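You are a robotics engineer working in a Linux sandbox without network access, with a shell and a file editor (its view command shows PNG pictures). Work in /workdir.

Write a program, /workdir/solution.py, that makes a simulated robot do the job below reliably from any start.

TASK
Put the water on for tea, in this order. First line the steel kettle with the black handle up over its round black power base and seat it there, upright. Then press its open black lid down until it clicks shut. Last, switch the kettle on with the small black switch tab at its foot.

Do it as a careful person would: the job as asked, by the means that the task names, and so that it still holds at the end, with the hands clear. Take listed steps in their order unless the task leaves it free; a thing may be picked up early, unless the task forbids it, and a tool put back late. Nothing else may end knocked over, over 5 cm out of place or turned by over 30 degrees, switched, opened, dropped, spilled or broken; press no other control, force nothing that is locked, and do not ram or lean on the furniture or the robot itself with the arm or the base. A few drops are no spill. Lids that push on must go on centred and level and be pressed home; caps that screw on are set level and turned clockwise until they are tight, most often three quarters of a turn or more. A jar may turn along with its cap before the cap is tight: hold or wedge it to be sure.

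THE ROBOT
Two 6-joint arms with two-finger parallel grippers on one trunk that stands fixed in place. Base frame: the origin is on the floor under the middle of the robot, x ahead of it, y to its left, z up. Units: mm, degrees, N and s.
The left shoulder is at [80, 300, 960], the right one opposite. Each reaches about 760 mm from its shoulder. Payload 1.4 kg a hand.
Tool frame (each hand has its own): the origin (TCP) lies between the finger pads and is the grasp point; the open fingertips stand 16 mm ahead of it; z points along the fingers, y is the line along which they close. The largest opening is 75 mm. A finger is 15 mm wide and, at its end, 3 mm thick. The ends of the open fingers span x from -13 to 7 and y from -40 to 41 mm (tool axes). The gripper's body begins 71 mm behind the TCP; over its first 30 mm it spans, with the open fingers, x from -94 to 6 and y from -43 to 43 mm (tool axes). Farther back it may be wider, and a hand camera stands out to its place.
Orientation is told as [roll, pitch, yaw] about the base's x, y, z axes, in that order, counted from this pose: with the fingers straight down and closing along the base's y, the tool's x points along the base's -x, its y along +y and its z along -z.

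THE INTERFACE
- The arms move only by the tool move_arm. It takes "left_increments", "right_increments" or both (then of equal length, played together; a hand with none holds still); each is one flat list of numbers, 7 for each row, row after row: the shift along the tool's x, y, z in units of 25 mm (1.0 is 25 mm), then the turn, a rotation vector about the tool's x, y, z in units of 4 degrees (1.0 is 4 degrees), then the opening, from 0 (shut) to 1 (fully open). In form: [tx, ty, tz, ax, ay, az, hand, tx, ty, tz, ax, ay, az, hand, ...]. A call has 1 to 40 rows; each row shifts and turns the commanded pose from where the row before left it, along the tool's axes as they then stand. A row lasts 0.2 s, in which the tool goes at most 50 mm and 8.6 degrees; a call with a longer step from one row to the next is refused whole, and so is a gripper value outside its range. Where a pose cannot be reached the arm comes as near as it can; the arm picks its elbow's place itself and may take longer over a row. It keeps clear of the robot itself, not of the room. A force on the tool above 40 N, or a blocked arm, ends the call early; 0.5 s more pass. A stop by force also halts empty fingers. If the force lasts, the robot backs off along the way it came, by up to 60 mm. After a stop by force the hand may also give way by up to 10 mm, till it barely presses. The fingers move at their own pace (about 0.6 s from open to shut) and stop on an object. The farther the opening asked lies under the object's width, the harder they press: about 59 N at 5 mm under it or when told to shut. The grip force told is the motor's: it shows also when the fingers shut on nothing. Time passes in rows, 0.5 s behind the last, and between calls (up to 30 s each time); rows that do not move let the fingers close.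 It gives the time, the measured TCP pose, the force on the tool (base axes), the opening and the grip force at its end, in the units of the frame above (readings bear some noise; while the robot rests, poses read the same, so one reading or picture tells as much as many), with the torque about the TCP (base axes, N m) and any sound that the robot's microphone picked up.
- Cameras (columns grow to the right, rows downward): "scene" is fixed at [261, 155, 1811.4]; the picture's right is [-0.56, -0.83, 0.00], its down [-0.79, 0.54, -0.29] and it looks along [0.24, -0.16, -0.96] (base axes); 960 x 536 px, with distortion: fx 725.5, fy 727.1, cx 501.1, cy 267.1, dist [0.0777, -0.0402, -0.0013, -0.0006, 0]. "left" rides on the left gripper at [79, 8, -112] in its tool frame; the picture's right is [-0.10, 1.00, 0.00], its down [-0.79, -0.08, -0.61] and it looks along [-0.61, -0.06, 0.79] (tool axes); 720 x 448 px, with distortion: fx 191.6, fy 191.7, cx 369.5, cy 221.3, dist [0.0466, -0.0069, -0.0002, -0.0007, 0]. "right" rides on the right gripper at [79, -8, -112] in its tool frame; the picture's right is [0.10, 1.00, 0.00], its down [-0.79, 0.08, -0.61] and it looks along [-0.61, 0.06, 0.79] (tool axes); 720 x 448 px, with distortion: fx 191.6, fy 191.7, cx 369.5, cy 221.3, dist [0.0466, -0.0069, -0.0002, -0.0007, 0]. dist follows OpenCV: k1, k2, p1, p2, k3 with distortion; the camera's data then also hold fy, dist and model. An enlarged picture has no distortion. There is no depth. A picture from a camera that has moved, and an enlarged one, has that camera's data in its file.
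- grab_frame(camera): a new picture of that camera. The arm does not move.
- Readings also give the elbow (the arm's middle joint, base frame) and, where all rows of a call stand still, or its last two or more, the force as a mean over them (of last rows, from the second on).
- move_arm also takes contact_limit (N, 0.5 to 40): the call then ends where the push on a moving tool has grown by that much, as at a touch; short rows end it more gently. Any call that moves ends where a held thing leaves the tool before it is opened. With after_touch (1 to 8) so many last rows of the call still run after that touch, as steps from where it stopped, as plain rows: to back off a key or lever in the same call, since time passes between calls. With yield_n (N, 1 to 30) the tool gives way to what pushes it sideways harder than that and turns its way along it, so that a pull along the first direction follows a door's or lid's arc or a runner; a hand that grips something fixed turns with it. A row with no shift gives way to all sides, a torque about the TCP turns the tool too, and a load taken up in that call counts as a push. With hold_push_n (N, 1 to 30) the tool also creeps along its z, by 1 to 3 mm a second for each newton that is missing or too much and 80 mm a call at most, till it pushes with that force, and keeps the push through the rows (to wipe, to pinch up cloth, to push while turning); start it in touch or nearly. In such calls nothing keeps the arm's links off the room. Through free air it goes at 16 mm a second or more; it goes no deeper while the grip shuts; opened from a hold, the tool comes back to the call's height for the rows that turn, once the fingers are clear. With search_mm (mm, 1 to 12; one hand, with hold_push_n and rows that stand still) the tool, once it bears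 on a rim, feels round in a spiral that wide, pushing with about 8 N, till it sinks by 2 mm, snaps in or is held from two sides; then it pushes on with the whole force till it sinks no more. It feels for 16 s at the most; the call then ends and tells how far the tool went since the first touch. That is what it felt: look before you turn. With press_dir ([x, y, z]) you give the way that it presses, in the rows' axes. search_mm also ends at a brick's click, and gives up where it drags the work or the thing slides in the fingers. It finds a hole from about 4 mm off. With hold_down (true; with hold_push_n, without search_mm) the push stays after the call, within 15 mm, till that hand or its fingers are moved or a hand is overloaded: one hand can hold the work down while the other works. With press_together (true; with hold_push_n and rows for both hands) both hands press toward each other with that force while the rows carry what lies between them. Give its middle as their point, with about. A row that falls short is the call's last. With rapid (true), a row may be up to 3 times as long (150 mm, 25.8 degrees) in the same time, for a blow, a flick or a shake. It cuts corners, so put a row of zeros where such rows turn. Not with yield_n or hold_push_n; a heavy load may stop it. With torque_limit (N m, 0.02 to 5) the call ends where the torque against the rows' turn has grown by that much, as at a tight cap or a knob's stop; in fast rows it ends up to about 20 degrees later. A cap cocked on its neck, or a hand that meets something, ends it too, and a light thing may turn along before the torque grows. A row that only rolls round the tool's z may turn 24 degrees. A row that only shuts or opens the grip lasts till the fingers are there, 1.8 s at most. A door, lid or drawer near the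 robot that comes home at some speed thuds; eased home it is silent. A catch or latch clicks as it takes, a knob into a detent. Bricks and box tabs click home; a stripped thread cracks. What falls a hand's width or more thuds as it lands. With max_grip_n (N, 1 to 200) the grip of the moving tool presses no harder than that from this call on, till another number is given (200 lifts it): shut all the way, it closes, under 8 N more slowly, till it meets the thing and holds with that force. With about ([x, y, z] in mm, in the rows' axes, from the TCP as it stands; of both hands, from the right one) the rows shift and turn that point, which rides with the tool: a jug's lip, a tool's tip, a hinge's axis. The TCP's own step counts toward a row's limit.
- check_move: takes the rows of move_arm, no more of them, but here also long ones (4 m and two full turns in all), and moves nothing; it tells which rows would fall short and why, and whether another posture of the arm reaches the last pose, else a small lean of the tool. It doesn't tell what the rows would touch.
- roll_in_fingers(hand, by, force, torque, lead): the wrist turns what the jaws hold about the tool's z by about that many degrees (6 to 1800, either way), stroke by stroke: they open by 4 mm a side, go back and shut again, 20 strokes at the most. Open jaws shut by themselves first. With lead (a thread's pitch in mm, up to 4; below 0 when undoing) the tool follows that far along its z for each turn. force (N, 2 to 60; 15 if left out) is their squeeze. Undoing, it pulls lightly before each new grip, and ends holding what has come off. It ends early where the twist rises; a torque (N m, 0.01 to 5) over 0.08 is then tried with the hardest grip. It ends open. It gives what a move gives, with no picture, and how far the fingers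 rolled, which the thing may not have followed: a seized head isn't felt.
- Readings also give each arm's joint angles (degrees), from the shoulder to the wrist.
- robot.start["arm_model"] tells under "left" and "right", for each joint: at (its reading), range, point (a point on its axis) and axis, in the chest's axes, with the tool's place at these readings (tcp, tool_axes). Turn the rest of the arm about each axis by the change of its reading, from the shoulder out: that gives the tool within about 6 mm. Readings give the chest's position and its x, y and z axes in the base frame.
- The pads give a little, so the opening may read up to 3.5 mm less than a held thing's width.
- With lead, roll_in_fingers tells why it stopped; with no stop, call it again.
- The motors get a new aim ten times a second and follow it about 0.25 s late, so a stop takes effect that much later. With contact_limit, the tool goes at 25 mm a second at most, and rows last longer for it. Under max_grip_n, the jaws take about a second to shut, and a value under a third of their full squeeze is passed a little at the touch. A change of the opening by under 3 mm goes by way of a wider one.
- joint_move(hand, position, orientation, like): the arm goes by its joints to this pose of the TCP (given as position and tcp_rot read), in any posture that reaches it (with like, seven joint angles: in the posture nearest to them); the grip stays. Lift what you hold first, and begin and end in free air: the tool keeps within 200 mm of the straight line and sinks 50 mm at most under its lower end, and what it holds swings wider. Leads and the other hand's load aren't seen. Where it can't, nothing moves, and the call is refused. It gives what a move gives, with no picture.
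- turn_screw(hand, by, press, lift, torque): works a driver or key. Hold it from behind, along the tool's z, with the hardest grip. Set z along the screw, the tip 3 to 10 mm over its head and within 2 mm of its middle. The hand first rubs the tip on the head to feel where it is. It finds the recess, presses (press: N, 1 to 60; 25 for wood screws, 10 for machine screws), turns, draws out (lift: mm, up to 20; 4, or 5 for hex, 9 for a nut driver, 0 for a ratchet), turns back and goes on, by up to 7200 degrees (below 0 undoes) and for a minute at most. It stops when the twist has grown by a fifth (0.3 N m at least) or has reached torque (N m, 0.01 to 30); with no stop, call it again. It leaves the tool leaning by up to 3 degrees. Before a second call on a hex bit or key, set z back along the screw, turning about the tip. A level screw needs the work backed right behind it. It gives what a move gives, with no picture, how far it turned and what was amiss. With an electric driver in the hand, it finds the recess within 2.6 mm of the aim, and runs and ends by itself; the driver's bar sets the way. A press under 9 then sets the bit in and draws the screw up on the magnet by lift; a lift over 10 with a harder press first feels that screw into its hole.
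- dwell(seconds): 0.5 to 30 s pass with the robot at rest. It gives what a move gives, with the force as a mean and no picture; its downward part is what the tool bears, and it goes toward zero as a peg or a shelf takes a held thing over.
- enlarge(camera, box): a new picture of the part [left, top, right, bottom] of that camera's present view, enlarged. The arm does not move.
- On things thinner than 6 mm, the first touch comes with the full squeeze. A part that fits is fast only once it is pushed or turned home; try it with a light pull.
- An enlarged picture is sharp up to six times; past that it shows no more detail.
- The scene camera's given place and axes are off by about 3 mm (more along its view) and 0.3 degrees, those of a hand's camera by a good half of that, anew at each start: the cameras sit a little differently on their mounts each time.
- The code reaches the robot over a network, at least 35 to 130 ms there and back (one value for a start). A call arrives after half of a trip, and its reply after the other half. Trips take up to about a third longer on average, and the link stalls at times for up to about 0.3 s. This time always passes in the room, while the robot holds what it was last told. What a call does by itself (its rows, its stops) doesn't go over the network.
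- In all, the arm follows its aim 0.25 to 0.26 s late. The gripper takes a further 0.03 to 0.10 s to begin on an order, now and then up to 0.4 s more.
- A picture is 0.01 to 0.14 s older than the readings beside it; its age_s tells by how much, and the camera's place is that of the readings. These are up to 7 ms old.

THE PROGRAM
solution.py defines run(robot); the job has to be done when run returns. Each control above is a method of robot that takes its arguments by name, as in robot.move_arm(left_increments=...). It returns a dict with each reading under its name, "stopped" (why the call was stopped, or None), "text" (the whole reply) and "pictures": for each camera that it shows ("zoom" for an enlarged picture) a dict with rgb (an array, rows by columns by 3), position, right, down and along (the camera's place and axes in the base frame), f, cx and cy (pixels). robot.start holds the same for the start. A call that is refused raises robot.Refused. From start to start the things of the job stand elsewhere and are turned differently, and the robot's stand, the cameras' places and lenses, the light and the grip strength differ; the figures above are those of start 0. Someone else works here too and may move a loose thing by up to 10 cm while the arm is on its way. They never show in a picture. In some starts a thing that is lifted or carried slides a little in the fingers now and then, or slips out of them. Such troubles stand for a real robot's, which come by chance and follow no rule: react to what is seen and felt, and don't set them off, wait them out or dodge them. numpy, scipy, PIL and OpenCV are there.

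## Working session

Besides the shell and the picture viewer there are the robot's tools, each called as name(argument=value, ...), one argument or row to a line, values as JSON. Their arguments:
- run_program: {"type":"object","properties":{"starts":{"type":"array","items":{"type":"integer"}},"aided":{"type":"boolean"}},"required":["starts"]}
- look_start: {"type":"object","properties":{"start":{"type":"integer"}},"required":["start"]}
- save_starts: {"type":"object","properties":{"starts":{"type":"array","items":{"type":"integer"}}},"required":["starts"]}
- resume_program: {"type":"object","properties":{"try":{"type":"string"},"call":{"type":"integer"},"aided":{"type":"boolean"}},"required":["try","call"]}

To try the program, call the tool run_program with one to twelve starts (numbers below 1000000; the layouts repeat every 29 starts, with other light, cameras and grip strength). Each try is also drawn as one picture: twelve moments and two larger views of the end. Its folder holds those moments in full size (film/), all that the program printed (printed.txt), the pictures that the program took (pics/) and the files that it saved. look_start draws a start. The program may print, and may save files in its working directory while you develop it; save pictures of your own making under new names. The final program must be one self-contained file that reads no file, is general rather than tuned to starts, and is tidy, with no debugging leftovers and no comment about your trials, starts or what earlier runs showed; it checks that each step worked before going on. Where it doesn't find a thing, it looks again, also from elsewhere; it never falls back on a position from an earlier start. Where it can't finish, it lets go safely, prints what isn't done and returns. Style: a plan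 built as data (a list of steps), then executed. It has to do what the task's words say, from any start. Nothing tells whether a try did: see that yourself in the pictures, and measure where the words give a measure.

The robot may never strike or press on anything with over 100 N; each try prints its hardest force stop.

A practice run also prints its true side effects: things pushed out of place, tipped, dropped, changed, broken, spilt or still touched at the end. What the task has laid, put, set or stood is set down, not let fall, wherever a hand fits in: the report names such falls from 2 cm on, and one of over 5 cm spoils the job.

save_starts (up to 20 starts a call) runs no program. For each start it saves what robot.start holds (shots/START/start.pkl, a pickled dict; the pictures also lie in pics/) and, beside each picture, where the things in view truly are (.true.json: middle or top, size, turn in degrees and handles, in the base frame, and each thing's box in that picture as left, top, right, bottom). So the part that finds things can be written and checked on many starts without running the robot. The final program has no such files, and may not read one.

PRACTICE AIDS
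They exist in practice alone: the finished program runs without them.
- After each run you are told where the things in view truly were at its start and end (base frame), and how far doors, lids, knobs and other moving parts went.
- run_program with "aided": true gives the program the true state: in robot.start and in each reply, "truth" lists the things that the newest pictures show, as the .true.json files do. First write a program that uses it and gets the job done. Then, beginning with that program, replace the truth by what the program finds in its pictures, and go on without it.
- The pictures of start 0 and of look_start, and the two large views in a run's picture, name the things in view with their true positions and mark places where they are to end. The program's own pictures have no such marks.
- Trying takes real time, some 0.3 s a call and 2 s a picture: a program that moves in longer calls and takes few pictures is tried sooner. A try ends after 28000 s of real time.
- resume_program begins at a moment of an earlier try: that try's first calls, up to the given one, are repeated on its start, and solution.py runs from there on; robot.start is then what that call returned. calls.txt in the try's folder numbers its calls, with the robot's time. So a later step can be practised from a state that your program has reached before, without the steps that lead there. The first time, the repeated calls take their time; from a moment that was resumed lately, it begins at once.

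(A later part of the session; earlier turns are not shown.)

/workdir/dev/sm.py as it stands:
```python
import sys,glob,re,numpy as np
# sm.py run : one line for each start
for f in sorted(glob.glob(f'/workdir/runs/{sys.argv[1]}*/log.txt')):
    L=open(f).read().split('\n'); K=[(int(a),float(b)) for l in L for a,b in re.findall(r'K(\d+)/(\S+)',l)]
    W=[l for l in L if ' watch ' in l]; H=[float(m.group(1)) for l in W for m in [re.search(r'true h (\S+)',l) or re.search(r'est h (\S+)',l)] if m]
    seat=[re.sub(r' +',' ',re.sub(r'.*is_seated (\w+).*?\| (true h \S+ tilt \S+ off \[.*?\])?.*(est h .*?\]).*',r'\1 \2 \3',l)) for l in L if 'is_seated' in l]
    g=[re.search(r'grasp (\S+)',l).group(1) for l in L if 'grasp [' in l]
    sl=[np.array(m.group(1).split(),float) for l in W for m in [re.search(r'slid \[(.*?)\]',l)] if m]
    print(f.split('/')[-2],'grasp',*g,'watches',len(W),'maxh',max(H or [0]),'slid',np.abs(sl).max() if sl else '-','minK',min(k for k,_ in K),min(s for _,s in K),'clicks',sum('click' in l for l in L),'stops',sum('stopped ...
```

```bash
cd /workdir; python3 dev/sm.py 046 | cut -c1-330; echo; head -30 runs/046_start62/log.txt | cut -c1-260
```

```text
046_start58 grasp [0] watches 11 maxh 39.0 slid 2.4 minK 69 0.87 clicks 2 stops 0 refused 0 trouble 0 | True true h 16 tilt 0.2 off [2.7 2.4] est h 17 tilt 0.0/0.6 off [2.4 3.9] [107s] real 212 cpu 25
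046_start59 grasp [0] watches 11 maxh 40.0 slid 2.1 minK 40 0.38 clicks 2 stops 0 refused 0 trouble 0 | True true h 16 tilt 0.0 off [ 0. -1.4] est h 16 tilt 0.0/0.5 off [ 1.4 -0.7] [101s] real 211 cpu 26
046_start60 grasp [0] watches 12 maxh 43.0 slid 3.6 minK 69 0.86 clicks 2 stops 0 refused 0 trouble 0 | True true h 16 tilt 0.1 off [0.8 0.5] est h 17 tilt 0.0/0.7 off [0.5 1.5] [112s] real 233 cpu 27
046_start61 grasp [0] watches 12 maxh 41.0 slid 2.7 minK 69 0.84 clicks 2 stops 0 refused 0 trouble 0 | True true h 16 tilt 0.1 off [ 1.1 -0.8] est h 16 tilt 0.0/0.7 off [1.3 1.3] [108s] real 234 cpu 26
046_start62 grasp [0] [0] [0] [0] [0] [0] [0] [0] [0] [0] watches 45 maxh 58.0 slid 3.1 minK 82 0.85 clicks 0 stops 0 refused 1 trouble 0 | False true h 16 tilt 0.2 off [-3.3 -1.5] est h 9 tilt 0.3/1.2 off [-0.7 -1.2] ; False true h 16 tilt 0.1 off [-4. -1.8] est h 9 tilt 0.3/1.2 off [-1. -0.9] ; False true h 16 tilt 0.2 off [-4
046_start63 grasp [0] watches 10 maxh 38.0 slid 2.5 minK 61 0.87 clicks 2 stops 0 refused 0 trouble 0 | True true h 16 tilt 0.2 off [2.7 2.9] est h 17 tilt 0.0/0.3 off [2.4 3.2] [106s] real 219 cpu 23
046_start64 grasp [0] watches 11 maxh 40.0 slid 2.5 minK 61 0.88 clicks 2 stops 0 refused 0 trouble 0 | True true h 16 tilt 0.0 off [-1.7 -0.6] est h 17 tilt 0.0/0.6 off [-1.1 0. ] [113s] real 233 cpu 24
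046_start65 grasp [0] watches 10 maxh 47.0 slid 2.2 minK 70 0.83 clicks 2 stops 0 refused 0 trouble 0 | True true h 16 tilt 0.3 off [-0.3 -0.1] est h 17 tilt 0.0/0.7 off [0.5 1.2] [108s] real 220 cpu 25
046_start66 grasp [0] watches 12 maxh 46.0 slid 2.8 minK 68 0.88 clicks 2 stops 0 refused 0 trouble 0 | True true h 16 tilt 0.1 off [-1.3 -0.3] est h 16 tilt 0.0/0.6 off [0.7 0.7] [104s] real 226 cpu 24
046_start67 grasp [0] watches 10 maxh 42.0 slid 2.8 minK 69 0.87 clicks 2 stops 0 refused 0 trouble 0 | True true h 16 tilt 0.1 off [-2. -1.9] est h 16 tilt 0.0/0.5 off [-0.7 -0.1] [103s] real 220 cpu 26
046_start68 grasp [0] [0] [0] watches 36 maxh 94.0 slid 33.0 minK 1 0.1 clicks 0 stops 1 refused 0 trouble 18 | False true h 16 tilt 0.2 off [-5. -1.2] est h 8 tilt 0.4/1.1 off [-1.7 0.1] ; False true h 16 tilt 0.2 off [-4.2 0.9] est h 10 tilt 0.4/1.0 off [-1.5 1.4] ; False true h 95 tilt 93.6 off [-63.5 30.2] est h 331 tilt 30.
046_start69 grasp [0] watches 11 maxh 39.0 slid 2.9 minK 69 0.85 clicks 2 stops 0 refused 0 trouble 0 | True true h 16 tilt 0.1 off [-2. -2.] est h 17 tilt 0.0/0.5 off [-2.2 -2. ] [100s] real 209 cpu 25

[1s] survey  K111/0.86 B51/0.57 | true h 0 tilt 0.3 off [-189.3 -170.6] lid 82 | est h 0 tilt 0.9/0.0 off [-190.3 -169.6]
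[19s] REFUSED [ 36.1 -33.  140.9 -26.4 102.4  61.7] [0. 0. 0.]
[22s] survey  K114/0.88 b61/0.68 | true h 0 tilt 0.3 off [-189.3 -170.6] lid 82 | est h 2 tilt 1.0/0.0 off [-189.8 -168.4]
[25s] approach   | true h 0 tilt 0.3 off [-189.3 -170.6] lid 82 | est h 2 tilt 1.0/0.0 off [-189.8 -168.4] grasp [0] q [ 49.   1. 158. -56. 107.  82.]
[28s] close_in  K108/0.92 K96/0.95 | true h 0 tilt 0.3 off [-189.3 -170.6] lid 82 | est h 2 tilt 1.0/0.0 off [-189.8 -168.4] | hand [134.2 -40.5 186.8]
[30s] close_in  K102/0.99 | true h 0 tilt 0.3 off [-189.3 -170.6] lid 82 | est h 2 tilt 1.0/0.0 off [-189.8 -168.4] | hand [110.1 -14.4 183.2]
[36s] close_in  K95/0.97 K92/0.96 | true h 0 tilt 0.3 off [-189.3 -170.6] lid 82 | est h 2 tilt 1.0/0.0 off [-189.8 -168.4] | hand [ 95.9   0.2 181.4]
[38s] take_handle  K97/0.96 | true h -0 tilt 0.2 off [-190.5 -170.8] lid 82 | est h 2 tilt 1.0/0.0 off [-189.8 -168.4] | hand [ 94.5  -1.9 177.6] slid [-1.5  1.5 -0.2] gap 25.7 F 57.7 bias [ 0.1 -0.1 -0.2 -0.   0.1 -0. ]
[41s] lift_kettle   | true h 16 tilt 1.0 off [-195.1 -169. ] lid 82 | est h 25 tilt 1.3/0.0 off [-188.9 -165.2] | hand [ 94.9  -3.2 199.5] slid [-1.5  1.5 -0.2] gap 25.5 F 57.6 bias [ 0.1 -0.1 -0.2 -0.   0.1 -0. ]
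[41s] watch True K96/0.94 K99/0.85 b50/0.56 | true h 16 tilt 0.8 off [-194.5 -169.2] lid 82 | est h 2 tilt 1.2/0.0 off [-195.  -166.6] | hand [ 94.4  -2.  177.9] slid [-2.   2.3 -0.2] gap 25.5 F 57.6 bias [ 0.1 -0.1 -0.2 -0.   0.1 -0. ]
[43s] watch False K94/0.93 K108/0.85 b45/0.50 B46/0.51 | true h 58 tilt 1.1 off [-190.8 -169.9] lid 82 | est h 44 tilt 1.0/0.0 off [-190.8 -167. ] | hand [ 94.6  -2.  178. ] slid [-1.9  2.4 -0.2] gap 25.5 F 58.0 bias [ 0.1  0.1 -0.1  0.3  0.   0.4]
[45s] watch True K91/0.89 K96/0.86 b47/0.52 | true h 52 tilt 0.1 off [-166.3 -148.8] lid 82 | est h 40 tilt 0.2/0.0 off [-165.8 -144.8] | hand [ 95.5  -1.  178.8] slid [-1.8  2.4 -0.3] gap 25.5 F 57.7 bias [ 0.1 -0.  -0.   0.5 -0.1  0.5]
[46s] watch False K95/0.93 K104/0.98 b38/0.47 B37/0.45 | true h 50 tilt 0.3 off [-142.6 -126.1] lid 82 | est h 38 tilt 0.2/0.0 off [-142.5 -123.5] | hand [ 94.9  -2.  178.1] slid [-1.9  2.3 -0.2] gap 25.5 F 58.5 bias [ 0.1 -0.  -0.2  0.5 -0.1  0.5]
[48s] watch True K95/0.92 K112/1.00 b38/0.54 | true h 49 tilt 0.2 off [-119.9 -107. ] lid 82 | est h 37 tilt 0.1/0.0 off [-118.2 -103. ] | hand [ 95.4  -1.4 177.9] slid [-2.   2.3 -0.3] gap 25.5 F 57.9 bias [ 0.1 -0.1 -0.2  0.5 -0.1  0.5]
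[50s] watch True K93/0.89 K114/0.99 b37/0.62 | true h 50 tilt 0.4 off [-95.2 -86.4] lid 82 | est h 39 tilt 0.2/0.0 off [-93.4 -82.4] | hand [ 94.4  -2.  178.2] slid [-1.9  2.3 -0.1] gap 25.5 F 57.7 bias [ 0.1 -0.1 -0.2  0.7 -0.2  0.4]
[52s] watch True K93/0.89 K111/0.98 b31/0.60 | true h 50 tilt 0.2 off [-71.4 -65.4] lid 82 | est h 38 tilt 0.1/0.0 off [-69.4 -60.8] | hand [ 94.3  -2.  177.8] slid [-2.   2.4 -0.1] gap 25.5 F 58.3 bias [ 0.2 -0.1 -0.2  0.6 -0.1  0.7]
[54s] watch True K91/0.87 K111/0.98 b21/0.53 | true h 49 tilt 0.2 off [-49.9 -45.8] lid 82 | est h 37 tilt 0.3/0.0 off [-47.6 -43.2] | hand [ 95.7  -1.3 178. ] slid [-1.9  2.4 -0.3] gap 25.5 F 58.0 bias [ 0.  -0.1 -0.1  0.4 -0.3  0.7]
[55s] watch True K96/0.91 K105/0.99 B17/0.68 | true h 51 tilt 0.5 off [-24.  -22.9] lid 82 | est h 40 tilt 0.4/0.5 off [-18.6 -17.4] | hand [ 95.2  -1.8 178.5] slid [-1.9  2.4 -0.2] gap 25.5 F 57.9 bias [ 0.1 -0.1 -0.1  0.6 -0.3  0.7]
[57s] watch True K99/0.95 K105/1.00 B32/0.84 | true h 49 tilt 0.6 off [-6.4 -7.6] lid 82 | est h 42 tilt 0.5/1.1 off [-4.1 -6.2] | hand [ 94.5  -1.9 178.4] slid [-1.8  2.4 -0.2] gap 25.5 F 58.2 bias [ 0.1 -0.1 -0.1  0.6 -0.1  0.7]
[58s] watch True K99/0.95 K98/0.99 B38/0.86 | true h 28 tilt 1.2 off [-5.8  0.9] lid 82 | est h 24 tilt 1.1/1.1 off [-4.1  1.1] | hand [ 94.2  -2.6 178.4] slid [-1.8  2.5 -0.1] gap 25.5 F 57.7 bias [ 0.1 -0.  -0.2  0.1 -0.1  0.8]
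[60s] watch True K98/0.94 K98/1.00 B36/0.82 | true h 29 tilt 1.2 off [-3.8 -0.1] lid 82 | est h 24 tilt 1.0/1.2 off [-1.2 -0.1] | hand [ 94.1  -2.2 178.3] slid [-1.9  2.5 -0.1] gap 25.5 F 58.2 bias [ 0.1  0.1 -0.3 -0.1 -0.1  0.8]
[60s] carry_kettle   | true h 29 tilt 1.2 off [-3.8 -0.1] lid 82 | est h 24 tilt 1.0/1.2 off [-1.2 -0.1] | hand [ 94.1  -2.2 178.3] slid [-1.9  2.5 -0.1] gap 25.5 F 58.2 bias [ 0.1  0.1 -0.3 -0.1 -0.1  0.8]
[69s] set_down   | true h 16 tilt 0.2 off [-3.3 -1.5] lid 82 | est h 5 tilt 1.8/1.2 off [-6. -1.] | hand [ 94.1  -2.2 178.3]
[72s] leave_handle  K95/0.95 | true h 16 tilt 0.2 off [-3.3 -1.5] lid 82 | est h 5 tilt 1.8/1.2 off [-6. -1.] | hand [164.3 -64.9 197.9]
[72s] is_seated False K101/0.98 K126/1.00 | true h 16 tilt 0.2 off [-3.3 -1.5] lid 82 | est h 9 tilt 0.3/1.2 off [-0.7 -1.2] | hand [166.  -63.  202.8]
[73s] survey  K118/0.99 b31/0.76 | true h 16 tilt 0.2 off [-3.3 -1.5] lid 82 | est h 5 tilt 0.3/0.0 off [-2.  -0.8] | hand [166.  -63.  202.8]
[76s] survey  K119/0.99 b31/0.76 | true h 16 tilt 0.2 off [-3.3 -1.5] lid 82 | est h 6 tilt 0.4/0.0 off [-2.1 -1. ] | hand [ 205.9 -117.8  391.8]
[77s] approach   | true h 16 tilt 0.2 off [-3.3 -1.5] lid 82 | est h 6 tilt 0.4/0.0 off [-2.1 -1. ] | hand [176.7 -79.5 196.8] grasp [0] q [ 22.  18. 136. -53. 101.  81.]
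[80s] close_in  K108/0.99 K98/0.97 | true h 16 tilt 0.2 off [-3.3 -1.5] lid 82 | est h 6 tilt 0.4/0.0 off [-2.1 -1. ] | hand [136.  -38.  187.6]
[82s] close_in  K100/0.96 | true h 16 tilt 0.2 off [-3.3 -1.5] lid 82 | est h 6 tilt 0.4/0.0 off [-2.1 -1. ] | hand [109.8 -15.2 184. ]
```

```bash
cd /workdir; head -70 runs/046_start68/log.txt | cut -c1-300
```

```text
[1s] survey  K105/0.93 B68/0.76 | true h -0 tilt 0.1 off [-174.8 -178.9] lid 82 | est h 0 tilt 0.3/0.0 off [-173.4 -181.1]
[18s] survey  K104/0.94 b69/0.77 | true h -0 tilt 0.1 off [-174.8 -178.9] lid 82 | est h 3 tilt 0.3/0.0 off [-173.2 -181.5]
[20s] approach   | true h -0 tilt 0.1 off [-174.8 -178.9] lid 82 | est h 3 tilt 0.3/0.0 off [-173.2 -181.5] grasp [0] q [ 20.   8. 147. -54.  65.  74.]
[24s] close_in  K105/0.95 K108/0.97 | true h -0 tilt 0.1 off [-174.8 -178.9] lid 82 | est h 3 tilt 0.3/0.0 off [-173.2 -181.5] | hand [136.  -36.4 191. ]
[26s] close_in  K98/0.94 | true h -0 tilt 0.1 off [-174.8 -178.9] lid 82 | est h 3 tilt 0.3/0.0 off [-173.2 -181.5] | hand [110.6 -15.1 184.6]
[28s] close_in  K94/0.96 | true h -0 tilt 0.1 off [-174.8 -178.9] lid 82 | est h 3 tilt 0.3/0.0 off [-173.2 -181.5] | hand [ 97.1   0.1 180.1]
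[30s] take_handle  K94/0.93 | true h 0 tilt 0.1 off [-175.  -178.6] lid 82 | est h 3 tilt 0.3/0.0 off [-173.2 -181.5] | hand [ 94.9  -1.2 178.5] slid [-1.4  1.2 -0.3] gap 25.2 F 59.7 bias [ 0.1  0.  -0.2  0.3  0.2  0.1]
[32s] lift_kettle   | true h 15 tilt 0.8 off [-177.9 -179.7] lid 82 | est h 27 tilt 0.8/0.0 off [-169.  -181.8] | hand [ 93.5  -0.2 201.6] slid [-1.4  1.2 -0.3] gap 25.2 F 59.9 bias [ 0.1  0.  -0.2  0.3  0.2  0.1]
[32s] watch True K94/0.93 K101/0.99 b56/0.62 | true h 15 tilt 0.7 off [-177.7 -179.8] lid 82 | est h 8 tilt 0.7/0.0 off [-176.5 -181.6] | hand [ 94.9  -1.4 178. ] slid [-1.5  1.7 -0.4] gap 25.2 F 59.9 bias [ 0.1  0.  -0.2  0.3  0.2  0.1]
[34s] watch True K97/0.91 K103/0.93 b53/0.59 | true h 54 tilt 1.4 off [-170.8 -180.5] lid 82 | est h 44 tilt 1.3/0.0 off [-169.6 -183.1] | hand [ 95.   -2.  178.8] slid [-1.5  1.9 -0.4] gap 25.2 F 60.2 bias [ 0.1  0.1 -0.1  0.9 -0.1  0.5]
[36s] watch True K95/0.94 K67/0.97 b49/0.54 | true h 51 tilt 0.7 off [-144.  -155.8] lid 82 | est h 42 tilt 0.8/0.0 off [-144.3 -158.9] | hand [ 95.1  -0.9 178.7] slid [-1.6  1.9 -0.5] gap 25.2 F 60.0 bias [-0.   0.1  0.   1.1 -0.5  0.5]
[37s] watch False K96/0.95 K103/0.99 b40/0.49 B36/0.48 | true h 44 tilt 0.4 off [-120.3 -125.8] lid 82 | est h 35 tilt 0.5/0.0 off [-121.2 -128.8] | hand [ 94.7  -1.4 178.2] slid [-1.5  1.9 -0.5] gap 25.2 F 59.7 bias [ 0.1 -0.1 -0.1  1.1 -0.2  0.5]
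[39s] watch False K95/0.95 K104/0.98 b30/0.43 B30/0.46 | true h 47 tilt 0.3 off [ -96.7 -101. ] lid 82 | est h 37 tilt 0.2/0.0 off [ -98.  -104.1] | hand [ 95.2  -1.2 178.5] slid [-1.5  1.9 -0.4] gap 25.2 F 59.7 bias [ 0.1 -0.  -0.   1.  -0.1  0.5]
[40s] watch False K97/0.92 K109/0.99 b23/0.38 B25/0.42 | true h 47 tilt 0.6 off [-72.7 -78.5] lid 82 | est h 36 tilt 0.8/0.0 off [-74.  -80.8] | hand [ 94.2  -2.  178.3] slid [-1.2  1.8  2. ] gap 24.9 F 60.3 bias [ 0.2  0.  -0.1  1.  -0.1  0.6]
[42s] watch True K96/0.91 K118/1.00 b27/0.47 B40/0.70 | true h 49 tilt 0.3 off [-55.1 -59.1] lid 82 | est h 36 tilt 0.3/0.0 off [-52.1 -57.1] | hand [ 94.3  -1.6 178.2] slid [-1.1  1.8  2. ] gap 24.9 F 60.1 bias [ 0.2  0.  -0.1  0.9  0.   0.6]
[44s] watch True K97/0.88 K108/0.98 b36/0.68 | true h 47 tilt 0.5 off [-39.7 -39.5] lid 82 | est h 33 tilt 0.5/0.0 off [-36.1 -37.7] | hand [ 94.5  -1.5 179.6] slid [-1.   1.9  1.9] gap 24.9 F 59.7 bias [ 0.1  0.  -0.1  0.7 -0.   0.8]
[45s] watch True K99/0.94 K109/0.98 B23/0.85 | true h 53 tilt 0.8 off [-19.4 -21.9] lid 82 | est h 44 tilt 0.4/1.2 off [-14.9 -21.2] | hand [ 94.1  -1.6 178.6] slid [-1.1  1.7  2.1] gap 24.9 F 60.2 bias [ 0.1 -0.  -0.   0.7  0.1  0.9]
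[47s] watch True K101/0.96 K99/0.96 B41/0.98 | true h 41 tilt 1.0 off [-9.  -1.6] lid 82 | est h 37 tilt 1.1/0.9 off [-6.  -0.4] | hand [ 94.6  -1.6 178.5] slid [-1.   1.9  2. ] gap 24.9 F 59.6 bias [ 0.1 -0.1 -0.1  0.4  0.1  0.9]
[48s] watch True K101/0.97 K99/0.95 B33/0.75 | true h 31 tilt 1.4 off [-2.8 -2.3] lid 82 | est h 24 tilt 1.1/1.1 off [ 0.6 -1.5] | hand [ 94.1  -2.  178.4] slid [-1.   1.9  2.1] gap 24.9 F 60.1 bias [ 0.  -0.2 -0.1  0.5  0.   1. ]
[48s] carry_kettle   | true h 31 tilt 1.4 off [-2.8 -2.3] lid 82 | est h 24 tilt 1.1/1.1 off [ 0.6 -1.5] | hand [ 94.1  -2.  178.4] slid [-1.   1.9  2.1] gap 24.9 F 60.1 bias [ 0.  -0.2 -0.1  0.5  0.   1. ]
[56s] set_down   | true h 16 tilt 0.2 off [-5.  -1.2] lid 82 | est h 3 tilt 1.3/1.1 off [-7.  -2.1] | hand [ 94.1  -2.  178.4]
[59s] leave_handle  K96/0.97 | true h 16 tilt 0.2 off [-5.  -1.2] lid 82 | est h 3 tilt 1.3/1.1 off [-7.  -2.1] | hand [164.9 -66.2 196.8]
[59s] is_seated False K102/0.96 K128/0.98 | true h 16 tilt 0.2 off [-5.  -1.2] lid 82 | est h 8 tilt 0.4/1.1 off [-1.7  0.1] | hand [164.5 -67.8 196.5]
[60s] survey  K128/1.00 b42/0.95 | true h 16 tilt 0.2 off [-5.  -1.2] lid 82 | est h 4 tilt 0.2/0.0 off [-4.7 -2.8] | hand [164.5 -67.8 196.5]
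[63s] survey  K127/1.00 b41/0.91 | true h 16 tilt 0.2 off [-5.  -1.2] lid 82 | est h 5 tilt 0.2/0.0 off [-4.9 -2.9] | hand [198.6 -97.7 396.2]
[64s] approach   | true h 16 tilt 0.2 off [-5.  -1.2] lid 82 | est h 5 tilt 0.2/0.0 off [-4.9 -2.9] | hand [169.1 -68.4 184. ] grasp [0] q [ 17.  23. 127. -48.  97.  80.]
[68s] close_in  K97/0.98 K103/0.98 | true h 16 tilt 0.2 off [-5.  -1.2] lid 82 | est h 5 tilt 0.2/0.0 off [-4.9 -2.9] | hand [136.2 -36.5 190.2]
[71s] close_in  K100/0.98 | true h 16 tilt 0.2 off [-5.  -1.2] lid 82 | est h 5 tilt 0.2/0.0 off [-4.9 -2.9] | hand [110.3 -12.8 186. ]
[73s] close_in  K94/0.97 | true h 16 tilt 0.2 off [-5.  -1.2] lid 82 | est h 5 tilt 0.2/0.0 off [-4.9 -2.9] | hand [ 97.3   1.2 181.2]
[75s] take_handle  K95/0.97 | true h 16 tilt 0.1 off [-5.2 -1.4] lid 82 | est h 5 tilt 0.2/0.0 off [-4.9 -2.9] | hand [ 94.8  -1.1 178.4] slid [-0.6  1.1 -1.3] gap 25.0 F 60.3 bias [ 0.   0.1 -0.1  0.1  0.1  0.1]
[78s] lift_kettle   | true h 21 tilt 1.4 off [-10.2  -0.7] lid 82 | est h 21 tilt 0.6/0.0 off [-4.4 -1.3] | hand [ 94.6  -0.7 194.4] slid [-0.6  1.1 -1.3] gap 25.0 F 59.4 bias [ 0.   0.1 -0.1  0.1  0.1  0.1]
[78s] watch True K96/0.96 K92/0.92 B33/0.89 | true h 24 tilt 1.4 off [-10.1  -0.4] lid 82 | est h 19 tilt 1.7/0.7 off [-8.5 -0.6] | hand [ 94.8  -1.3 178.3] slid [-0.8  1.5 -1.4] gap 25.0 F 59.4 bias [ 0.   0.1 -0.1  0.1  0.1  0.1]
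[79s] watch True K97/0.98 K96/0.95 B31/0.76 | true h 41 tilt 0.8 off [ 0.2 -2.1] lid 82 | est h 34 tilt 0.7/1.1 off [ 3.5 -2.3] | hand [ 95.8  -0.8 178.3] slid [-0.8  1.5 -1.4] gap 25.0 F 59.9 bias [-0.1 -0.1 -0.   0.4  0.1  0.4]
[81s] watch True K97/0.97 K104/0.97 B39/0.91 | true h 37 tilt 1.8 off [-1.   0.7] lid 82 | est h 32 tilt 1.4/1.2 off [1.5 1.3] | hand [ 94.8  -1.5 178.6] slid [-0.7  1.6 -1.3] gap 25.0 F 59.7 bias [-0.1 -0.1 -0.   0.4  0.   0.4]
[82s] watch True K97/0.97 K100/0.98 B41/0.93 | true h 30 tilt 1.5 off [-2.7  2.7] lid 82 | est h 25 tilt 1.2/1.0 off [-0.5  2.4] | hand [ 95.1  -1.  178. ] slid [-0.8  1.7 -1.3] gap 25.0 F 60.2 bias [-0.1 -0.1 -0.2  0.7  0.   0.6]
[82s] carry_kettle   | true h 30 tilt 1.5 off [-2.7  2.7] lid 82 | est h 25 tilt 1.2/1.0 off [-0.5  2.4] | hand [ 95.1  -1.  178. ] slid [-0.8  1.7 -1.3] gap 25.0 F 60.2 bias [-0.1 -0.1 -0.2  0.7  0.   0.6]
[90s] set_down   | true h 16 tilt 0.2 off [-4.2  0.9] lid 82 | est h 4 tilt 1.5/1.0 off [-5.4  1.2] | hand [ 95.1  -1.  178. ]
[93s] leave_handle  K94/0.98 | true h 16 tilt 0.2 off [-4.2  0.9] lid 82 | est h 4 tilt 1.5/1.0 off [-5.4  1.2] | hand [164.6 -65.2 197. ]
[93s] is_seated False K101/0.98 K129/0.98 | true h 16 tilt 0.2 off [-4.2  0.9] lid 82 | est h 10 tilt 0.4/1.0 off [-1.5  1.4] | hand [164.4 -66.6 196.8]
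[94s] survey  K126/1.00 b42/0.93 | true h 16 tilt 0.2 off [-4.2  0.9] lid 82 | est h 4 tilt 0.2/0.0 off [-4.3 -0.3] | hand [164.4 -66.6 196.8]
[97s] survey  K126/1.00 b42/0.93 | true h 16 tilt 0.2 off [-4.2  0.9] lid 82 | est h 4 tilt 0.2/0.0 off [-4.4 -0.4] | hand [197.3 -98.8 393.8]
[98s] approach   | true h 16 tilt 0.2 off [-4.2  0.9] lid 82 | est h 4 tilt 0.2/0.0 off [-4.4 -0.4] | hand [168.4 -69.2 181.9] grasp [0] q [ 18.  23. 126. -47.  99.  81.]
[103s] close_in  K100/0.97 K107/0.99 | true h 16 tilt 0.2 off [-4.2  0.9] lid 82 | est h 4 tilt 0.2/0.0 off [-4.4 -0.4] | hand [137.  -36.  190.9]
[105s] close_in  K101/0.98 | true h 16 tilt 0.2 off [-4.2  0.9] lid 82 | est h 4 tilt 0.2/0.0 off [-4.4 -0.4] | hand [110.5 -13.9 184.9]
[107s] close_in  K95/0.98 | true h 16 tilt 0.2 off [-4.2  0.9] lid 82 | est h 4 tilt 0.2/0.0 off [-4.4 -0.4] | hand [ 97.   -0.  180.2]
[109s] take_handle  K96/0.98 | true h 16 tilt 0.1 off [-4.5  1.5] lid 82 | est h 4 tilt 0.2/0.0 off [-4.4 -0.4] | hand [ 95.2  -1.4 178.4] slid [-1.2  1.1 -1.6] gap 25.3 F 60.0 bias [-0.1  0.1 -0.3  0.5 -0.4  0.1]
[112s] lift_kettle   | true h 20 tilt 2.0 off [-11.2   2.3] lid 82 | est h 18 tilt 0.8/0.0 off [-4.9  1.1] | hand [ 94.6  -0.7 193.1] slid [-1.2  1.1 -1.6] gap 25.3 F 59.8 bias [-0.1  0.1 -0.3  0.5 -0.4  0.1]
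[112s] watch True K97/0.97 K90/0.98 B33/0.87 | true h 21 tilt 1.9 off [-10.7   1.9] lid 82 | est h 14 tilt 2.4/1.5 off [-8.6  1.8] | hand [ 95.6  -1.7 177.6] slid [-1.4  1.5 -1.7] gap 25.3 F 59.8 bias [-0.1  0.1 -0.3  0.5 -0.4  0.1]
[113s] carry_kettle TROUBLE the kettle has slid in the fingers K36/0.39 K82/0.83 K101/0.98 LID=0 | true h 48 tilt 26.2 off [-54.  -52.5] lid -0 | est h 41 tilt 25.5/1.5 off [-50.8 -52.3] | hand [101.1  -2.2 168.7] slid [-1.2 22.7  1.7] gap 37.1 F 5.6 bias [ 0.   0.3  0.   3.3 -0.5  1.2]
[113s] watch  K72/1.00 K71/0.74 | true h 48 tilt 26.2 off [-54.  -52.5] lid -0 | est h 43 tilt 29.0/1.5 off [-60.3 -59.5] | hand [103.4  -0.  169. ] slid [-2.4 32.9  2.5] gap 37.1 F 5.6 bias [ 0.   0.3  0.   3.3 -0.5  1.2]
[116s] watch  K71/1.00 K100/0.98 | true h 69 tilt 27.9 off [-62.2 -53.2] lid -0 | est h 62 tilt 27.4/1.5 off [-58.7 -53.1] | hand [108.5   2.5 168.9] slid [-3.4 33.   1. ] gap 29.5 F 60.4 bias [-0.  -0.  -0.2  2.  -0.   0.7]
[117s] watch  K71/1.00 K103/0.98 | true h 81 tilt 28.7 off [-65.5 -52.6] lid -0 | est h 74 tilt 28.0/1.5 off [-62.2 -51.9] | hand [107.9   2.2 169.3] slid [-3.6 32.9  1. ] gap 29.5 F 59.8 bias [-0.  -0.2 -0.1  1.4 -0.   0.5]
[118s] watch  K71/1.00 K97/0.92 | true h 91 tilt 30.1 off [-42.6 -38.9] lid -0 | est h 87 tilt 29.4/1.5 off [-39.4 -38.2] | hand [109.2   1.9 170.3] slid [-4.1 32.7  0.4] gap 29.4 F 60.3 bias [-0.1  0.1 -0.   1.2  0.3  0.3]
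[120s] watch  K70/1.00 K100/0.93 | true h 89 tilt 34.2 off [-39.2 -52. ] lid -0 | est h 84 tilt 33.2/1.5 off [-35.3 -51.3] | hand [107.8   1.8 169.1] slid [-4.2 32.4  0.5] gap 29.0 F 60.1 bias [-1.   0.1 -0.3  0.5  1.9 -0.2]
[121s] watch  K69/1.00 K103/0.95 | true h 88 tilt 35.2 off [-37.4 -55.1] lid -0 | est h 83 tilt 34.6/1.5 off [-34.2 -54.9] | hand [108.2   2.  169.3] slid [-4.2 32.5  0.4] gap 29.0 F 59.8 bias [-1.6  0.2 -0.5 -0.   3.4 -0.8]
[123s] watch  K67/0.99 K102/0.94 | true h 88 tilt 36.1 off [-37.8 -56.1] lid -0 | est h 83 tilt 35.4/1.5 off [-34.3 -55.9] | hand [108.    1.9 169.2] slid [-4.2 32.4  0.5] gap 29.0 F 59.6 bias [-2.2  0.3 -0.6 -0.7  4.9 -1.2]
[124s] watch  K67/1.00 K104/0.95 | true h 88 tilt 36.8 off [-32.3 -65.2] lid -0 | est h 83 tilt 36.1/1.5 off [-29.  -64.9] | hand [109.7  -0.7 169.6] slid [-4.6 32.4  0.1] gap 28.2 F 59.4 bias [-2.7  0.3 -0.5 -1.7  6.  -1.5]
[126s] watch  K65/1.00 K100/0.94 | true h 89 tilt 37.4 off [-34.1 -63.3] lid -0 | est h 83 tilt 36.5/1.5 off [-30.9 -63. ] | hand [110.3  -1.5 169.6] slid [-6.2 31.9 -0.6] gap 27.9 F 59.9 bias [-3.2  0.4 -0.7 -2.3  6.  -1.9]
[127s] watch  K66/1.00 K103/0.94 | true h 88 tilt 37.4 off [-34.7 -62.3] lid -0 | est h 82 tilt 36.6/1.5 off [-31.2 -62.1] | hand [110.4  -1.3 169.5] slid [-6.2 31.9 -0.7] gap 27.9 F 59.7 bias [-3.7  0.4 -0.6 -2.7  6.  -2.3]
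[128s] watch  K65/1.00 K106/0.95 | true h 92 tilt 38.2 off [-38.4 -60. ] lid -0 | est h 86 tilt 37.4/1.5 off [-35.1 -59.2] | hand [110.2  -1.5 169.8] slid [-6.2 31.8 -0.6] gap 27.9 F 59.8 bias [-3.3  0.3 -0.9 -2.9  6.  -2.4]
[130s] watch  K65/1.00 K107/0.96 | true h 91 tilt 38.0 off [-38.  -59.9] lid -0 | est h 85 tilt 37.1/1.5 off [-34.5 -59.2] | hand [110.3  -1.1 169.7] slid [-6.2 31.8 -0.6] gap 27.9 F 59.8 bias [-3.7  0.1 -0.7 -3.5  6.  -2.6]
[131s] watch  K65/1.00 K105/0.94 | true h 91 tilt 38.0 off [-38.5 -58.8] lid -0 | est h 85 tilt 37.1/1.5 off [-35.  -58.3] | hand [110.2  -1.3 170. ] slid [-6.1 31.9 -0.6] gap 27.9 F 60.2 bias [-4.  -0.1 -0.6 -4.3  6.  -2.9]
[133s] watch  K65/1.00 K109/0.94 | true h 91 tilt 37.8 off [-39.3 -56.8] lid -0 | est h 84 tilt 37.0/1.5 off [-35.8 -55.9] | hand [110.2  -1.5 170. ] slid [-6.2 31.9 -0.6] gap 27.9 F 60.7 bias [-4.1 -0.1 -0.6 -4.8  6.  -3.1]
[134s] watch  K65/1.00 K110/0.96 | true h 90 tilt 37.7 off [-40.1 -54.5] lid -0 | est h 84 tilt 36.9/1.5 off [-36.6 -54.1] | hand [110.6  -1.4 169.9] slid [-6.1 31.9 -0.5] gap 27.9 F 59.8 bias [-4.2 -0.2 -0.7 -5.2  6.  -3.4]
[136s] watch  K65/1.00 K108/0.96 | true h 89 tilt 37.3 off [-40.5 -52.5] lid -0 | est h 83 tilt 36.5/1.5 off [-37.  -51.9] | hand [110.2  -1.4 169.6] slid [-6.2 31.7 -0.5] gap 27.9 F 60.3 bias [-4.3 -0.4 -0.9 -5.6  6.  -3.5]
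[137s] watch  K66/1.00 K111/0.96 | true h 88 tilt 37.0 off [-40.8 -51.2] lid -0 | est h 82 tilt 36.3/1.5 off [-37.2 -50.5] | hand [110.5  -1.4 169.7] slid [-6.1 31.8 -0.4] gap 27.9 F 60.3 bias [-4.3 -0.5 -1.  -5.9  6.  -3.6]
[139s] watch  K65/0.98 K106/0.94 | true h 94 tilt 37.1 off [-43.4 -45.4] lid -0 | est h 87 tilt 36.5/1.5 off [-40.1 -45.4] | hand [110.6  -1.1 169.7] slid [-6.2 31.8 -0.4] gap 27.9 F 60.3 bias [-3.8 -0.7 -1.2 -5.8  6.  -3.3]
[140s] watch  K65/0.98 K110/0.95 | true h 93 tilt 37.1 off [-43.5 -46.8] lid -0 | est h 87 tilt 36.2/1.5 off [-39.7 -45.5] | hand [109.9  -1.2 169.7] slid [-6.2 31.8 -0.4] gap 27.9 F 60.2 bias [-3.7 -1.1 -1.  -6.   6.  -3.3]
[142s] watch  K64/0.97 K109/0.96 | true h 94 tilt 36.6 off [-42.9 -45.4] lid -0 | est h 88 tilt 36.0/1.5 off [-39.7 -45. ] | hand [110.1  -1.4 169.6] slid [-6.1 31.8 -0.3] gap 28.0 F 60.8 bias [-3.7 -1.2 -1.2 -6.   6.  -3.4]
[145s]   reply ['stopped (left hand): the held thing left the tool; the commanded pose is now the measured one']
```

```bash
cd /workdir; sed -n 70,90p runs/046_start68/log.txt | cut -c1-300; awk '$2>111 && $2<150' runs/046_start68/joints.txt | python3 -c "
import sys,numpy as np
np.set_printoptions(precision=1,suppress=True,linewidth=220)
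for l in sys.stdin:
    p=l.split(); v=np.array(p[3:],float).reshape(5,6); print(p[:3],'aim',v[1],'got',v[2],'sag',v[3])
"; python3 -c "
import pickle;s=pickle.load(open('/workdir/shots/0/start.pkl','rb'));print(s['arm_model']['left']['range'])"
```

```text
[145s]   reply ['stopped (left hand): the held thing left the tool; the commanded pose is now the measured one']
[145s] set_down TROUBLE stopped (left hand): the held thing left the tool; the commanded pose is now the measured one  | true h 95 tilt 93.6 off [-63.1  31.1] lid 0 | est h 331 tilt 30.2/1.5 off [133.1 105. ] | hand [172.7 -54.8 325.1] slid [0. 0. 0.] gap 0.0 F 45.8 bias [-3.7 -1.4 -1.1 -6.   6.  -3
[145s] put_down TROUBLE stopped (left hand): the held thing left the tool; the commanded pose is now the measured one  | true h 95 tilt 93.6 off [-63.1  31.1] lid 0 | est h 331 tilt 30.2/1.5 off [133.1 105. ] | hand [172.7 -54.8 325.1] slid [0. 0. 0.] gap 0.0 F 45.8 bias [-3.7 -1.4 -1.1 -6.   6.  -3
[152s] let_go   | true h 95 tilt 93.6 off [-63.1  31.1] lid 0 | est h 331 tilt 30.2/1.5 off [133.1 105. ] | hand [164.8 -61.7 188.2]
[222s] survey TROUBLE the kettle was not found K33/0.25 K42/0.38 K29/0.23 K42/0.39 K28/0.22 K43/0.40 K20/0.19 K62/0.59 K1/0.10 K54/0.64 | true h 95 tilt 93.6 off [-63.5  30.2] lid 0 | est h 331 tilt 30.2/1.5 off [133.1 105. ] | hand [501.2  71.6 375.5]
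[222s] is_seated False  | true h 95 tilt 93.6 off [-63.5  30.2] lid 0 | est h 331 tilt 30.2/1.5 off [133.1 105. ] | hand [501.2  71.6 375.5]
[293s] survey TROUBLE the base was not found K40/0.28 K43/0.41 K39/0.27 K42/0.37 K28/0.23 K41/0.39 K23/0.23 K61/0.73 b2/0.07 B31/0.34 b0/0.00 B29/0.32 | true h 95 tilt 93.7 off [-63.8  29.9] lid 0 | est h -10 tilt 8.3/1.5 off [  30.7 -180.8] | hand [502.2  72.5 374. ]
[296s] let_go   | true h 95 tilt 93.7 off [-63.8  29.9] lid 0 | est h -10 tilt 8.3/1.5 off [  30.7 -180.8] | hand [502.4  72.4 373.7]
[356s] survey TROUBLE the base was not found K16/0.24 K44/0.41 K17/0.25 K40/0.38 K15/0.22 K45/0.40 K61/0.74 K68/0.65 b8/0.21 B24/0.38 b0/0.00 B14/0.42 | true h 95 tilt 93.7 off [-63.9  30. ] lid 0 | est h -14 tilt 8.0/1.5 off [  62.7 -385.6] | hand [501.9  72.4 373.4]
[356s] is_seated False  | true h 95 tilt 93.7 off [-63.9  30. ] lid 0 | est h -14 tilt 8.0/1.5 off [  62.7 -385.6] | hand [501.9  72.4 373.4]
[412s] survey TROUBLE the base was not found K5/0.31 K42/0.39 K5/0.31 K43/0.40 K5/0.31 K42/0.40 K57/0.59 K54/0.67 b2/0.06 B35/0.39 b0/0.00 B29/0.32 | true h 95 tilt 93.8 off [-64.2  29.6] lid 0 | est h -10 tilt 6.4/1.5 off [  22.7 -185.7] | hand [501.3  71.6 374.4]
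[414s] let_go   | true h 95 tilt 93.8 off [-64.2  29.6] lid 0 | est h -10 tilt 6.4/1.5 off [  22.7 -185.7] | hand [501.6  71.7 374.4]
[469s] survey TROUBLE the base was not found K18/0.26 K42/0.40 K18/0.25 K42/0.37 K24/0.32 K40/0.38 K57/0.70 K60/0.72 b1/0.03 B33/0.37 b0/0.00 B27/0.30 | true h 94 tilt 93.3 off [-64.5  29.1] lid 0 | est h -7 tilt 8.7/1.5 off [  28.6 -180.9] | hand [501.4  72.9 375.9]
[469s] is_seated False  | true h 94 tilt 93.3 off [-64.5  29.1] lid 0 | est h -7 tilt 8.7/1.5 off [  28.6 -180.9] | hand [501.4  72.9 375.9]
[530s] survey TROUBLE the kettle was not found K12/0.20 K41/0.41 K17/0.26 K42/0.39 K14/0.24 K41/0.41 K60/0.72 K63/0.61 K22/0.67 K38/0.88 | true h 94 tilt 93.4 off [-64.9  29.4] lid 0 | est h -7 tilt 8.7/1.5 off [  28.6 -180.9] | hand [501.3  72.4 373.1]
[547s] let_go   | true h 95 tilt 93.5 off [-65.2  29. ] lid 0 | est h -7 tilt 8.7/1.5 off [  28.6 -180.9] | hand [501.2  72.5 373.4]
[602s] survey TROUBLE the base was not found K27/0.39 K43/0.40 K12/0.18 K42/0.42 K12/0.17 K42/0.40 K60/0.75 K58/0.72 b3/0.09 B31/0.34 b0/0.00 B33/0.37 | true h 95 tilt 93.5 off [-65.2  29. ] lid 0 | est h -10 tilt 6.0/1.5 off [  21.3 -181. ] | hand [502.5  72.4 374. ]
[602s] is_seated False  | true h 95 tilt 93.5 off [-65.2  29. ] lid 0 | est h -10 tilt 6.0/1.5 off [  21.3 -181. ] | hand [502.5  72.4 374. ]
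[655s] survey TROUBLE the base was not found K22/0.30 K43/0.43 K19/0.26 K45/0.43 K17/0.26 K41/0.41 K57/0.73 K57/0.73 b2/0.06 B30/0.33 b0/0.00 B30/0.33 | true h 94 tilt 93.5 off [-65.2  28.8] lid 0 | est h -10 tilt 6.1/1.5 off [  24.7 -186.3] | hand [501.5  71.3 374.3]
[658s] let_go   | true h 94 tilt 93.5 off [-65.2  28.8] lid 0 | est h -10 tilt 6.1/1.5 off [  24.7 -186.3] | hand [501.7  71.3 374.5]
[711s] survey TROUBLE the kettle was not found K24/0.33 K37/0.38 K22/0.31 K39/0.39 K18/0.26 K38/0.38 K62/0.70 K59/0.59 K22/0.81 K60/0.48 | true h 94 tilt 93.5 off [-65.8  27.6] lid 0 | est h -10 tilt 6.1/1.5 off [  24.7 -186.3] | hand [501.2  72.5 374.1]
['j', '111.7', '-11.0'] aim [ 15.3  32.   93.  -54.5  96.8  80.1] got [ 15.3  39.1  98.  -36.9  96.6  80.5] sag [  0.   -5.3  -4.  -18.7   0.5  -1.1]
['j', '113.2', '-11.0'] aim [ 14.9  31.3  92.1 -55.1  94.2  76.8] got [ 14.9  37.3  96.7 -41.   94.9  76.2] sag [  0.   -5.4  -4.2 -19.8   0.1  -1.4]
['j', '115.7', '-11.0'] aim [ 14.9  27.3  88.2 -47.6  94.4  78.6] got [ 15.   33.9  93.3 -31.1  94.2  76.9] sag [  0.   -5.2  -4.  -17.6  -0.    1.2]
['j', '117.1', '-11.0'] aim [ 15.   26.   86.  -42.4  94.1  78.5] got [ 15.1  32.5  90.9 -26.3  94.3  77.1] sag [  0.   -5.2  -4.1 -17.5   0.    0.9]
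['j', '118.5', '-11.0'] aim [ 11.4  31.8  78.4 -37.3  91.2  80.5] got [ 11.7  35.7  83.1 -21.3  90.9  78.8] sag [  0.   -5.3  -4.1 -17.4  -0.1   1.3]
['j', '120.0', '-11.0'] aim [  8.   36.1  69.6 -32.2  88.4  82.2] got [ 10.2  40.3  75.  -15.5  85.7  80.9] sag [  0.   -5.4  -4.1 -16.9  -0.4   1.7]
['j', '121.4', '-11.0'] aim [  7.2  37.8  66.8 -30.3  87.7  82.5] got [  9.5  41.9  72.2 -13.7  83.5  81.7] sag [  0.   -5.4  -4.  -16.6  -0.6   1.8]
['j', '122.8', '-11.0'] aim [  6.2  38.9  64.6 -29.2  87.7  82.2] got [  9.1  42.9  70.  -11.8  82.2  81.9] sag [  0.   -5.4  -4.  -16.4  -0.7   1.9]
['j', '124.2', '-11.0'] aim [  5.3  39.6  63.1 -28.9  88.3  81.9] got [  8.7  43.7  68.2 -10.4  80.5  82. ] sag [  0.   -5.4  -4.  -16.2  -0.8   1.9]
['j', '125.5', '-11.0'] aim [  4.3  39.9  61.8 -27.9  87.6  81.2] got [ 8.3 43.8 67.4 -9.3 79.5 81.8] sag [  0.   -5.4  -4.  -16.2  -0.9   2. ]
['j', '126.9', '-11.0'] aim [  3.5  37.6  64.1 -30.2  87.3  81.1] got [  7.8  43.8  67.9 -10.1  78.4  81.8] sag [  0.   -5.5  -4.  -16.4  -0.9   2.1]
['j', '128.4', '-11.0'] aim [  4.1  37.3  60.6 -26.5  83.4  81.6] got [ 7.2 43.6 66.5 -7.8 76.7 81.9] sag [  0.   -5.4  -4.  -16.1  -1.1   2.2]
['j', '129.8', '-11.0'] aim [  2.8  36.9  63.4 -29.6  85.3  80.8] got [ 7.1 43.5 67.3 -8.8 76.8 81.8] sag [  0.   -5.4  -4.  -16.2  -1.1   2.2]
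['j', '131.4', '-11.0'] aim [  2.3  36.7  64.  -31.1  85.5  80.4] got [ 6.8 43.5 67.7 -9.4 76.1 81.7] sag [  0.   -5.4  -4.  -16.2  -1.1   2.1]
['j', '132.9', '-11.0'] aim [  1.8  36.7  64.5 -32.2  85.   80. ] got [  6.1  43.4  68.3 -10.2  74.3  81.5] sag [  0.   -5.4  -4.  -16.1  -1.1   2.2]
['j', '134.3', '-11.0'] aim [  1.2  36.4  65.  -33.3  83.7  79.6] got [  5.6  43.2  69.  -11.2  73.   81.4] sag [  0.   -5.4  -4.  -16.1  -1.1   2.2]
['j', '135.8', '-11.0'] aim [  0.8  36.1  65.4 -34.3  82.9  79.3] got [  5.3  43.1  69.6 -11.9  72.2  81. ] sag [  0.   -5.4  -4.  -16.   -1.1   2.1]
['j', '137.2', '-11.0'] aim [  0.5  35.9  65.9 -35.3  82.3  78.9] got [  5.   43.   70.2 -12.7  71.3  80.8] sag [  0.   -5.4  -4.  -16.   -1.1   2.1]
['j', '138.6', '-11.0'] aim [  0.7  35.6  62.8 -32.   76.2  79.3] got [  4.1  42.9  68.9 -11.1  68.2  80.3] sag [  0.   -5.3  -3.9 -15.7  -1.3   2.1]
['j', '140.1', '-11.0'] aim [  0.4  35.2  65.3 -34.8  79.6  78.7] got [  4.   42.9  69.3 -11.7  68.3  80.3] sag [  0.   -5.3  -3.9 -15.7  -1.2   2.1]
['j', '141.6', '-11.0'] aim [  0.4  34.8  65.7 -35.5  79.7  78.7] got [  4.1  42.5  70.2 -12.6  68.6  80.3] sag [  0.   -5.3  -3.9 -15.8  -1.2   2.1]
['j', '143.0', '-11.0'] aim [  0.5  34.5  66.3 -36.3  79.9  78.6] got [  4.1  42.4  70.6 -13.   68.5  80.2] sag [  0.   -5.3  -3.9 -15.8  -1.2   2.1]
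['j', '143.9', '-11.0'] aim [ -7.6  47.8  51.5 -30.5  65.1  77.1] got [ -3.9  51.5  56.  -16.4  56.   79.9] sag [  0.   -5.6  -3.9 -15.6  -0.2   1.6]
['j', '145.1', '-7.7'] aim [ -6.8  43.4  56.4 -37.6  63.8  75.4] got [ -5.4  44.6  56.6 -32.6  59.9  77.4] sag [  0.   -4.2  -3.1 -13.9   1.7  -1.7]
['l', '145.9', '0.0'] aim [ -5.4  44.6  56.6 -32.6  59.9  77.4] got [ -5.3  44.7  56.4 -32.5  59.9  77.4] sag [0. 0. 0. 0. 0. 0.]
['l', '148.9', '0.0'] aim [ -4.7  44.6  56.2 -34.4  58.8  77. ] got [ -4.4  44.5  56.3 -34.2  58.8  76.7] sag [0. 0. 0. 0. 0. 0.]
[[-148.0, 173.0], [-88.0, 118.0], [0.0, 0.0], [2.0, 175.0], [-88.0, 88.0], [2.0, 178.0], [-118.0, 118.0]]
```

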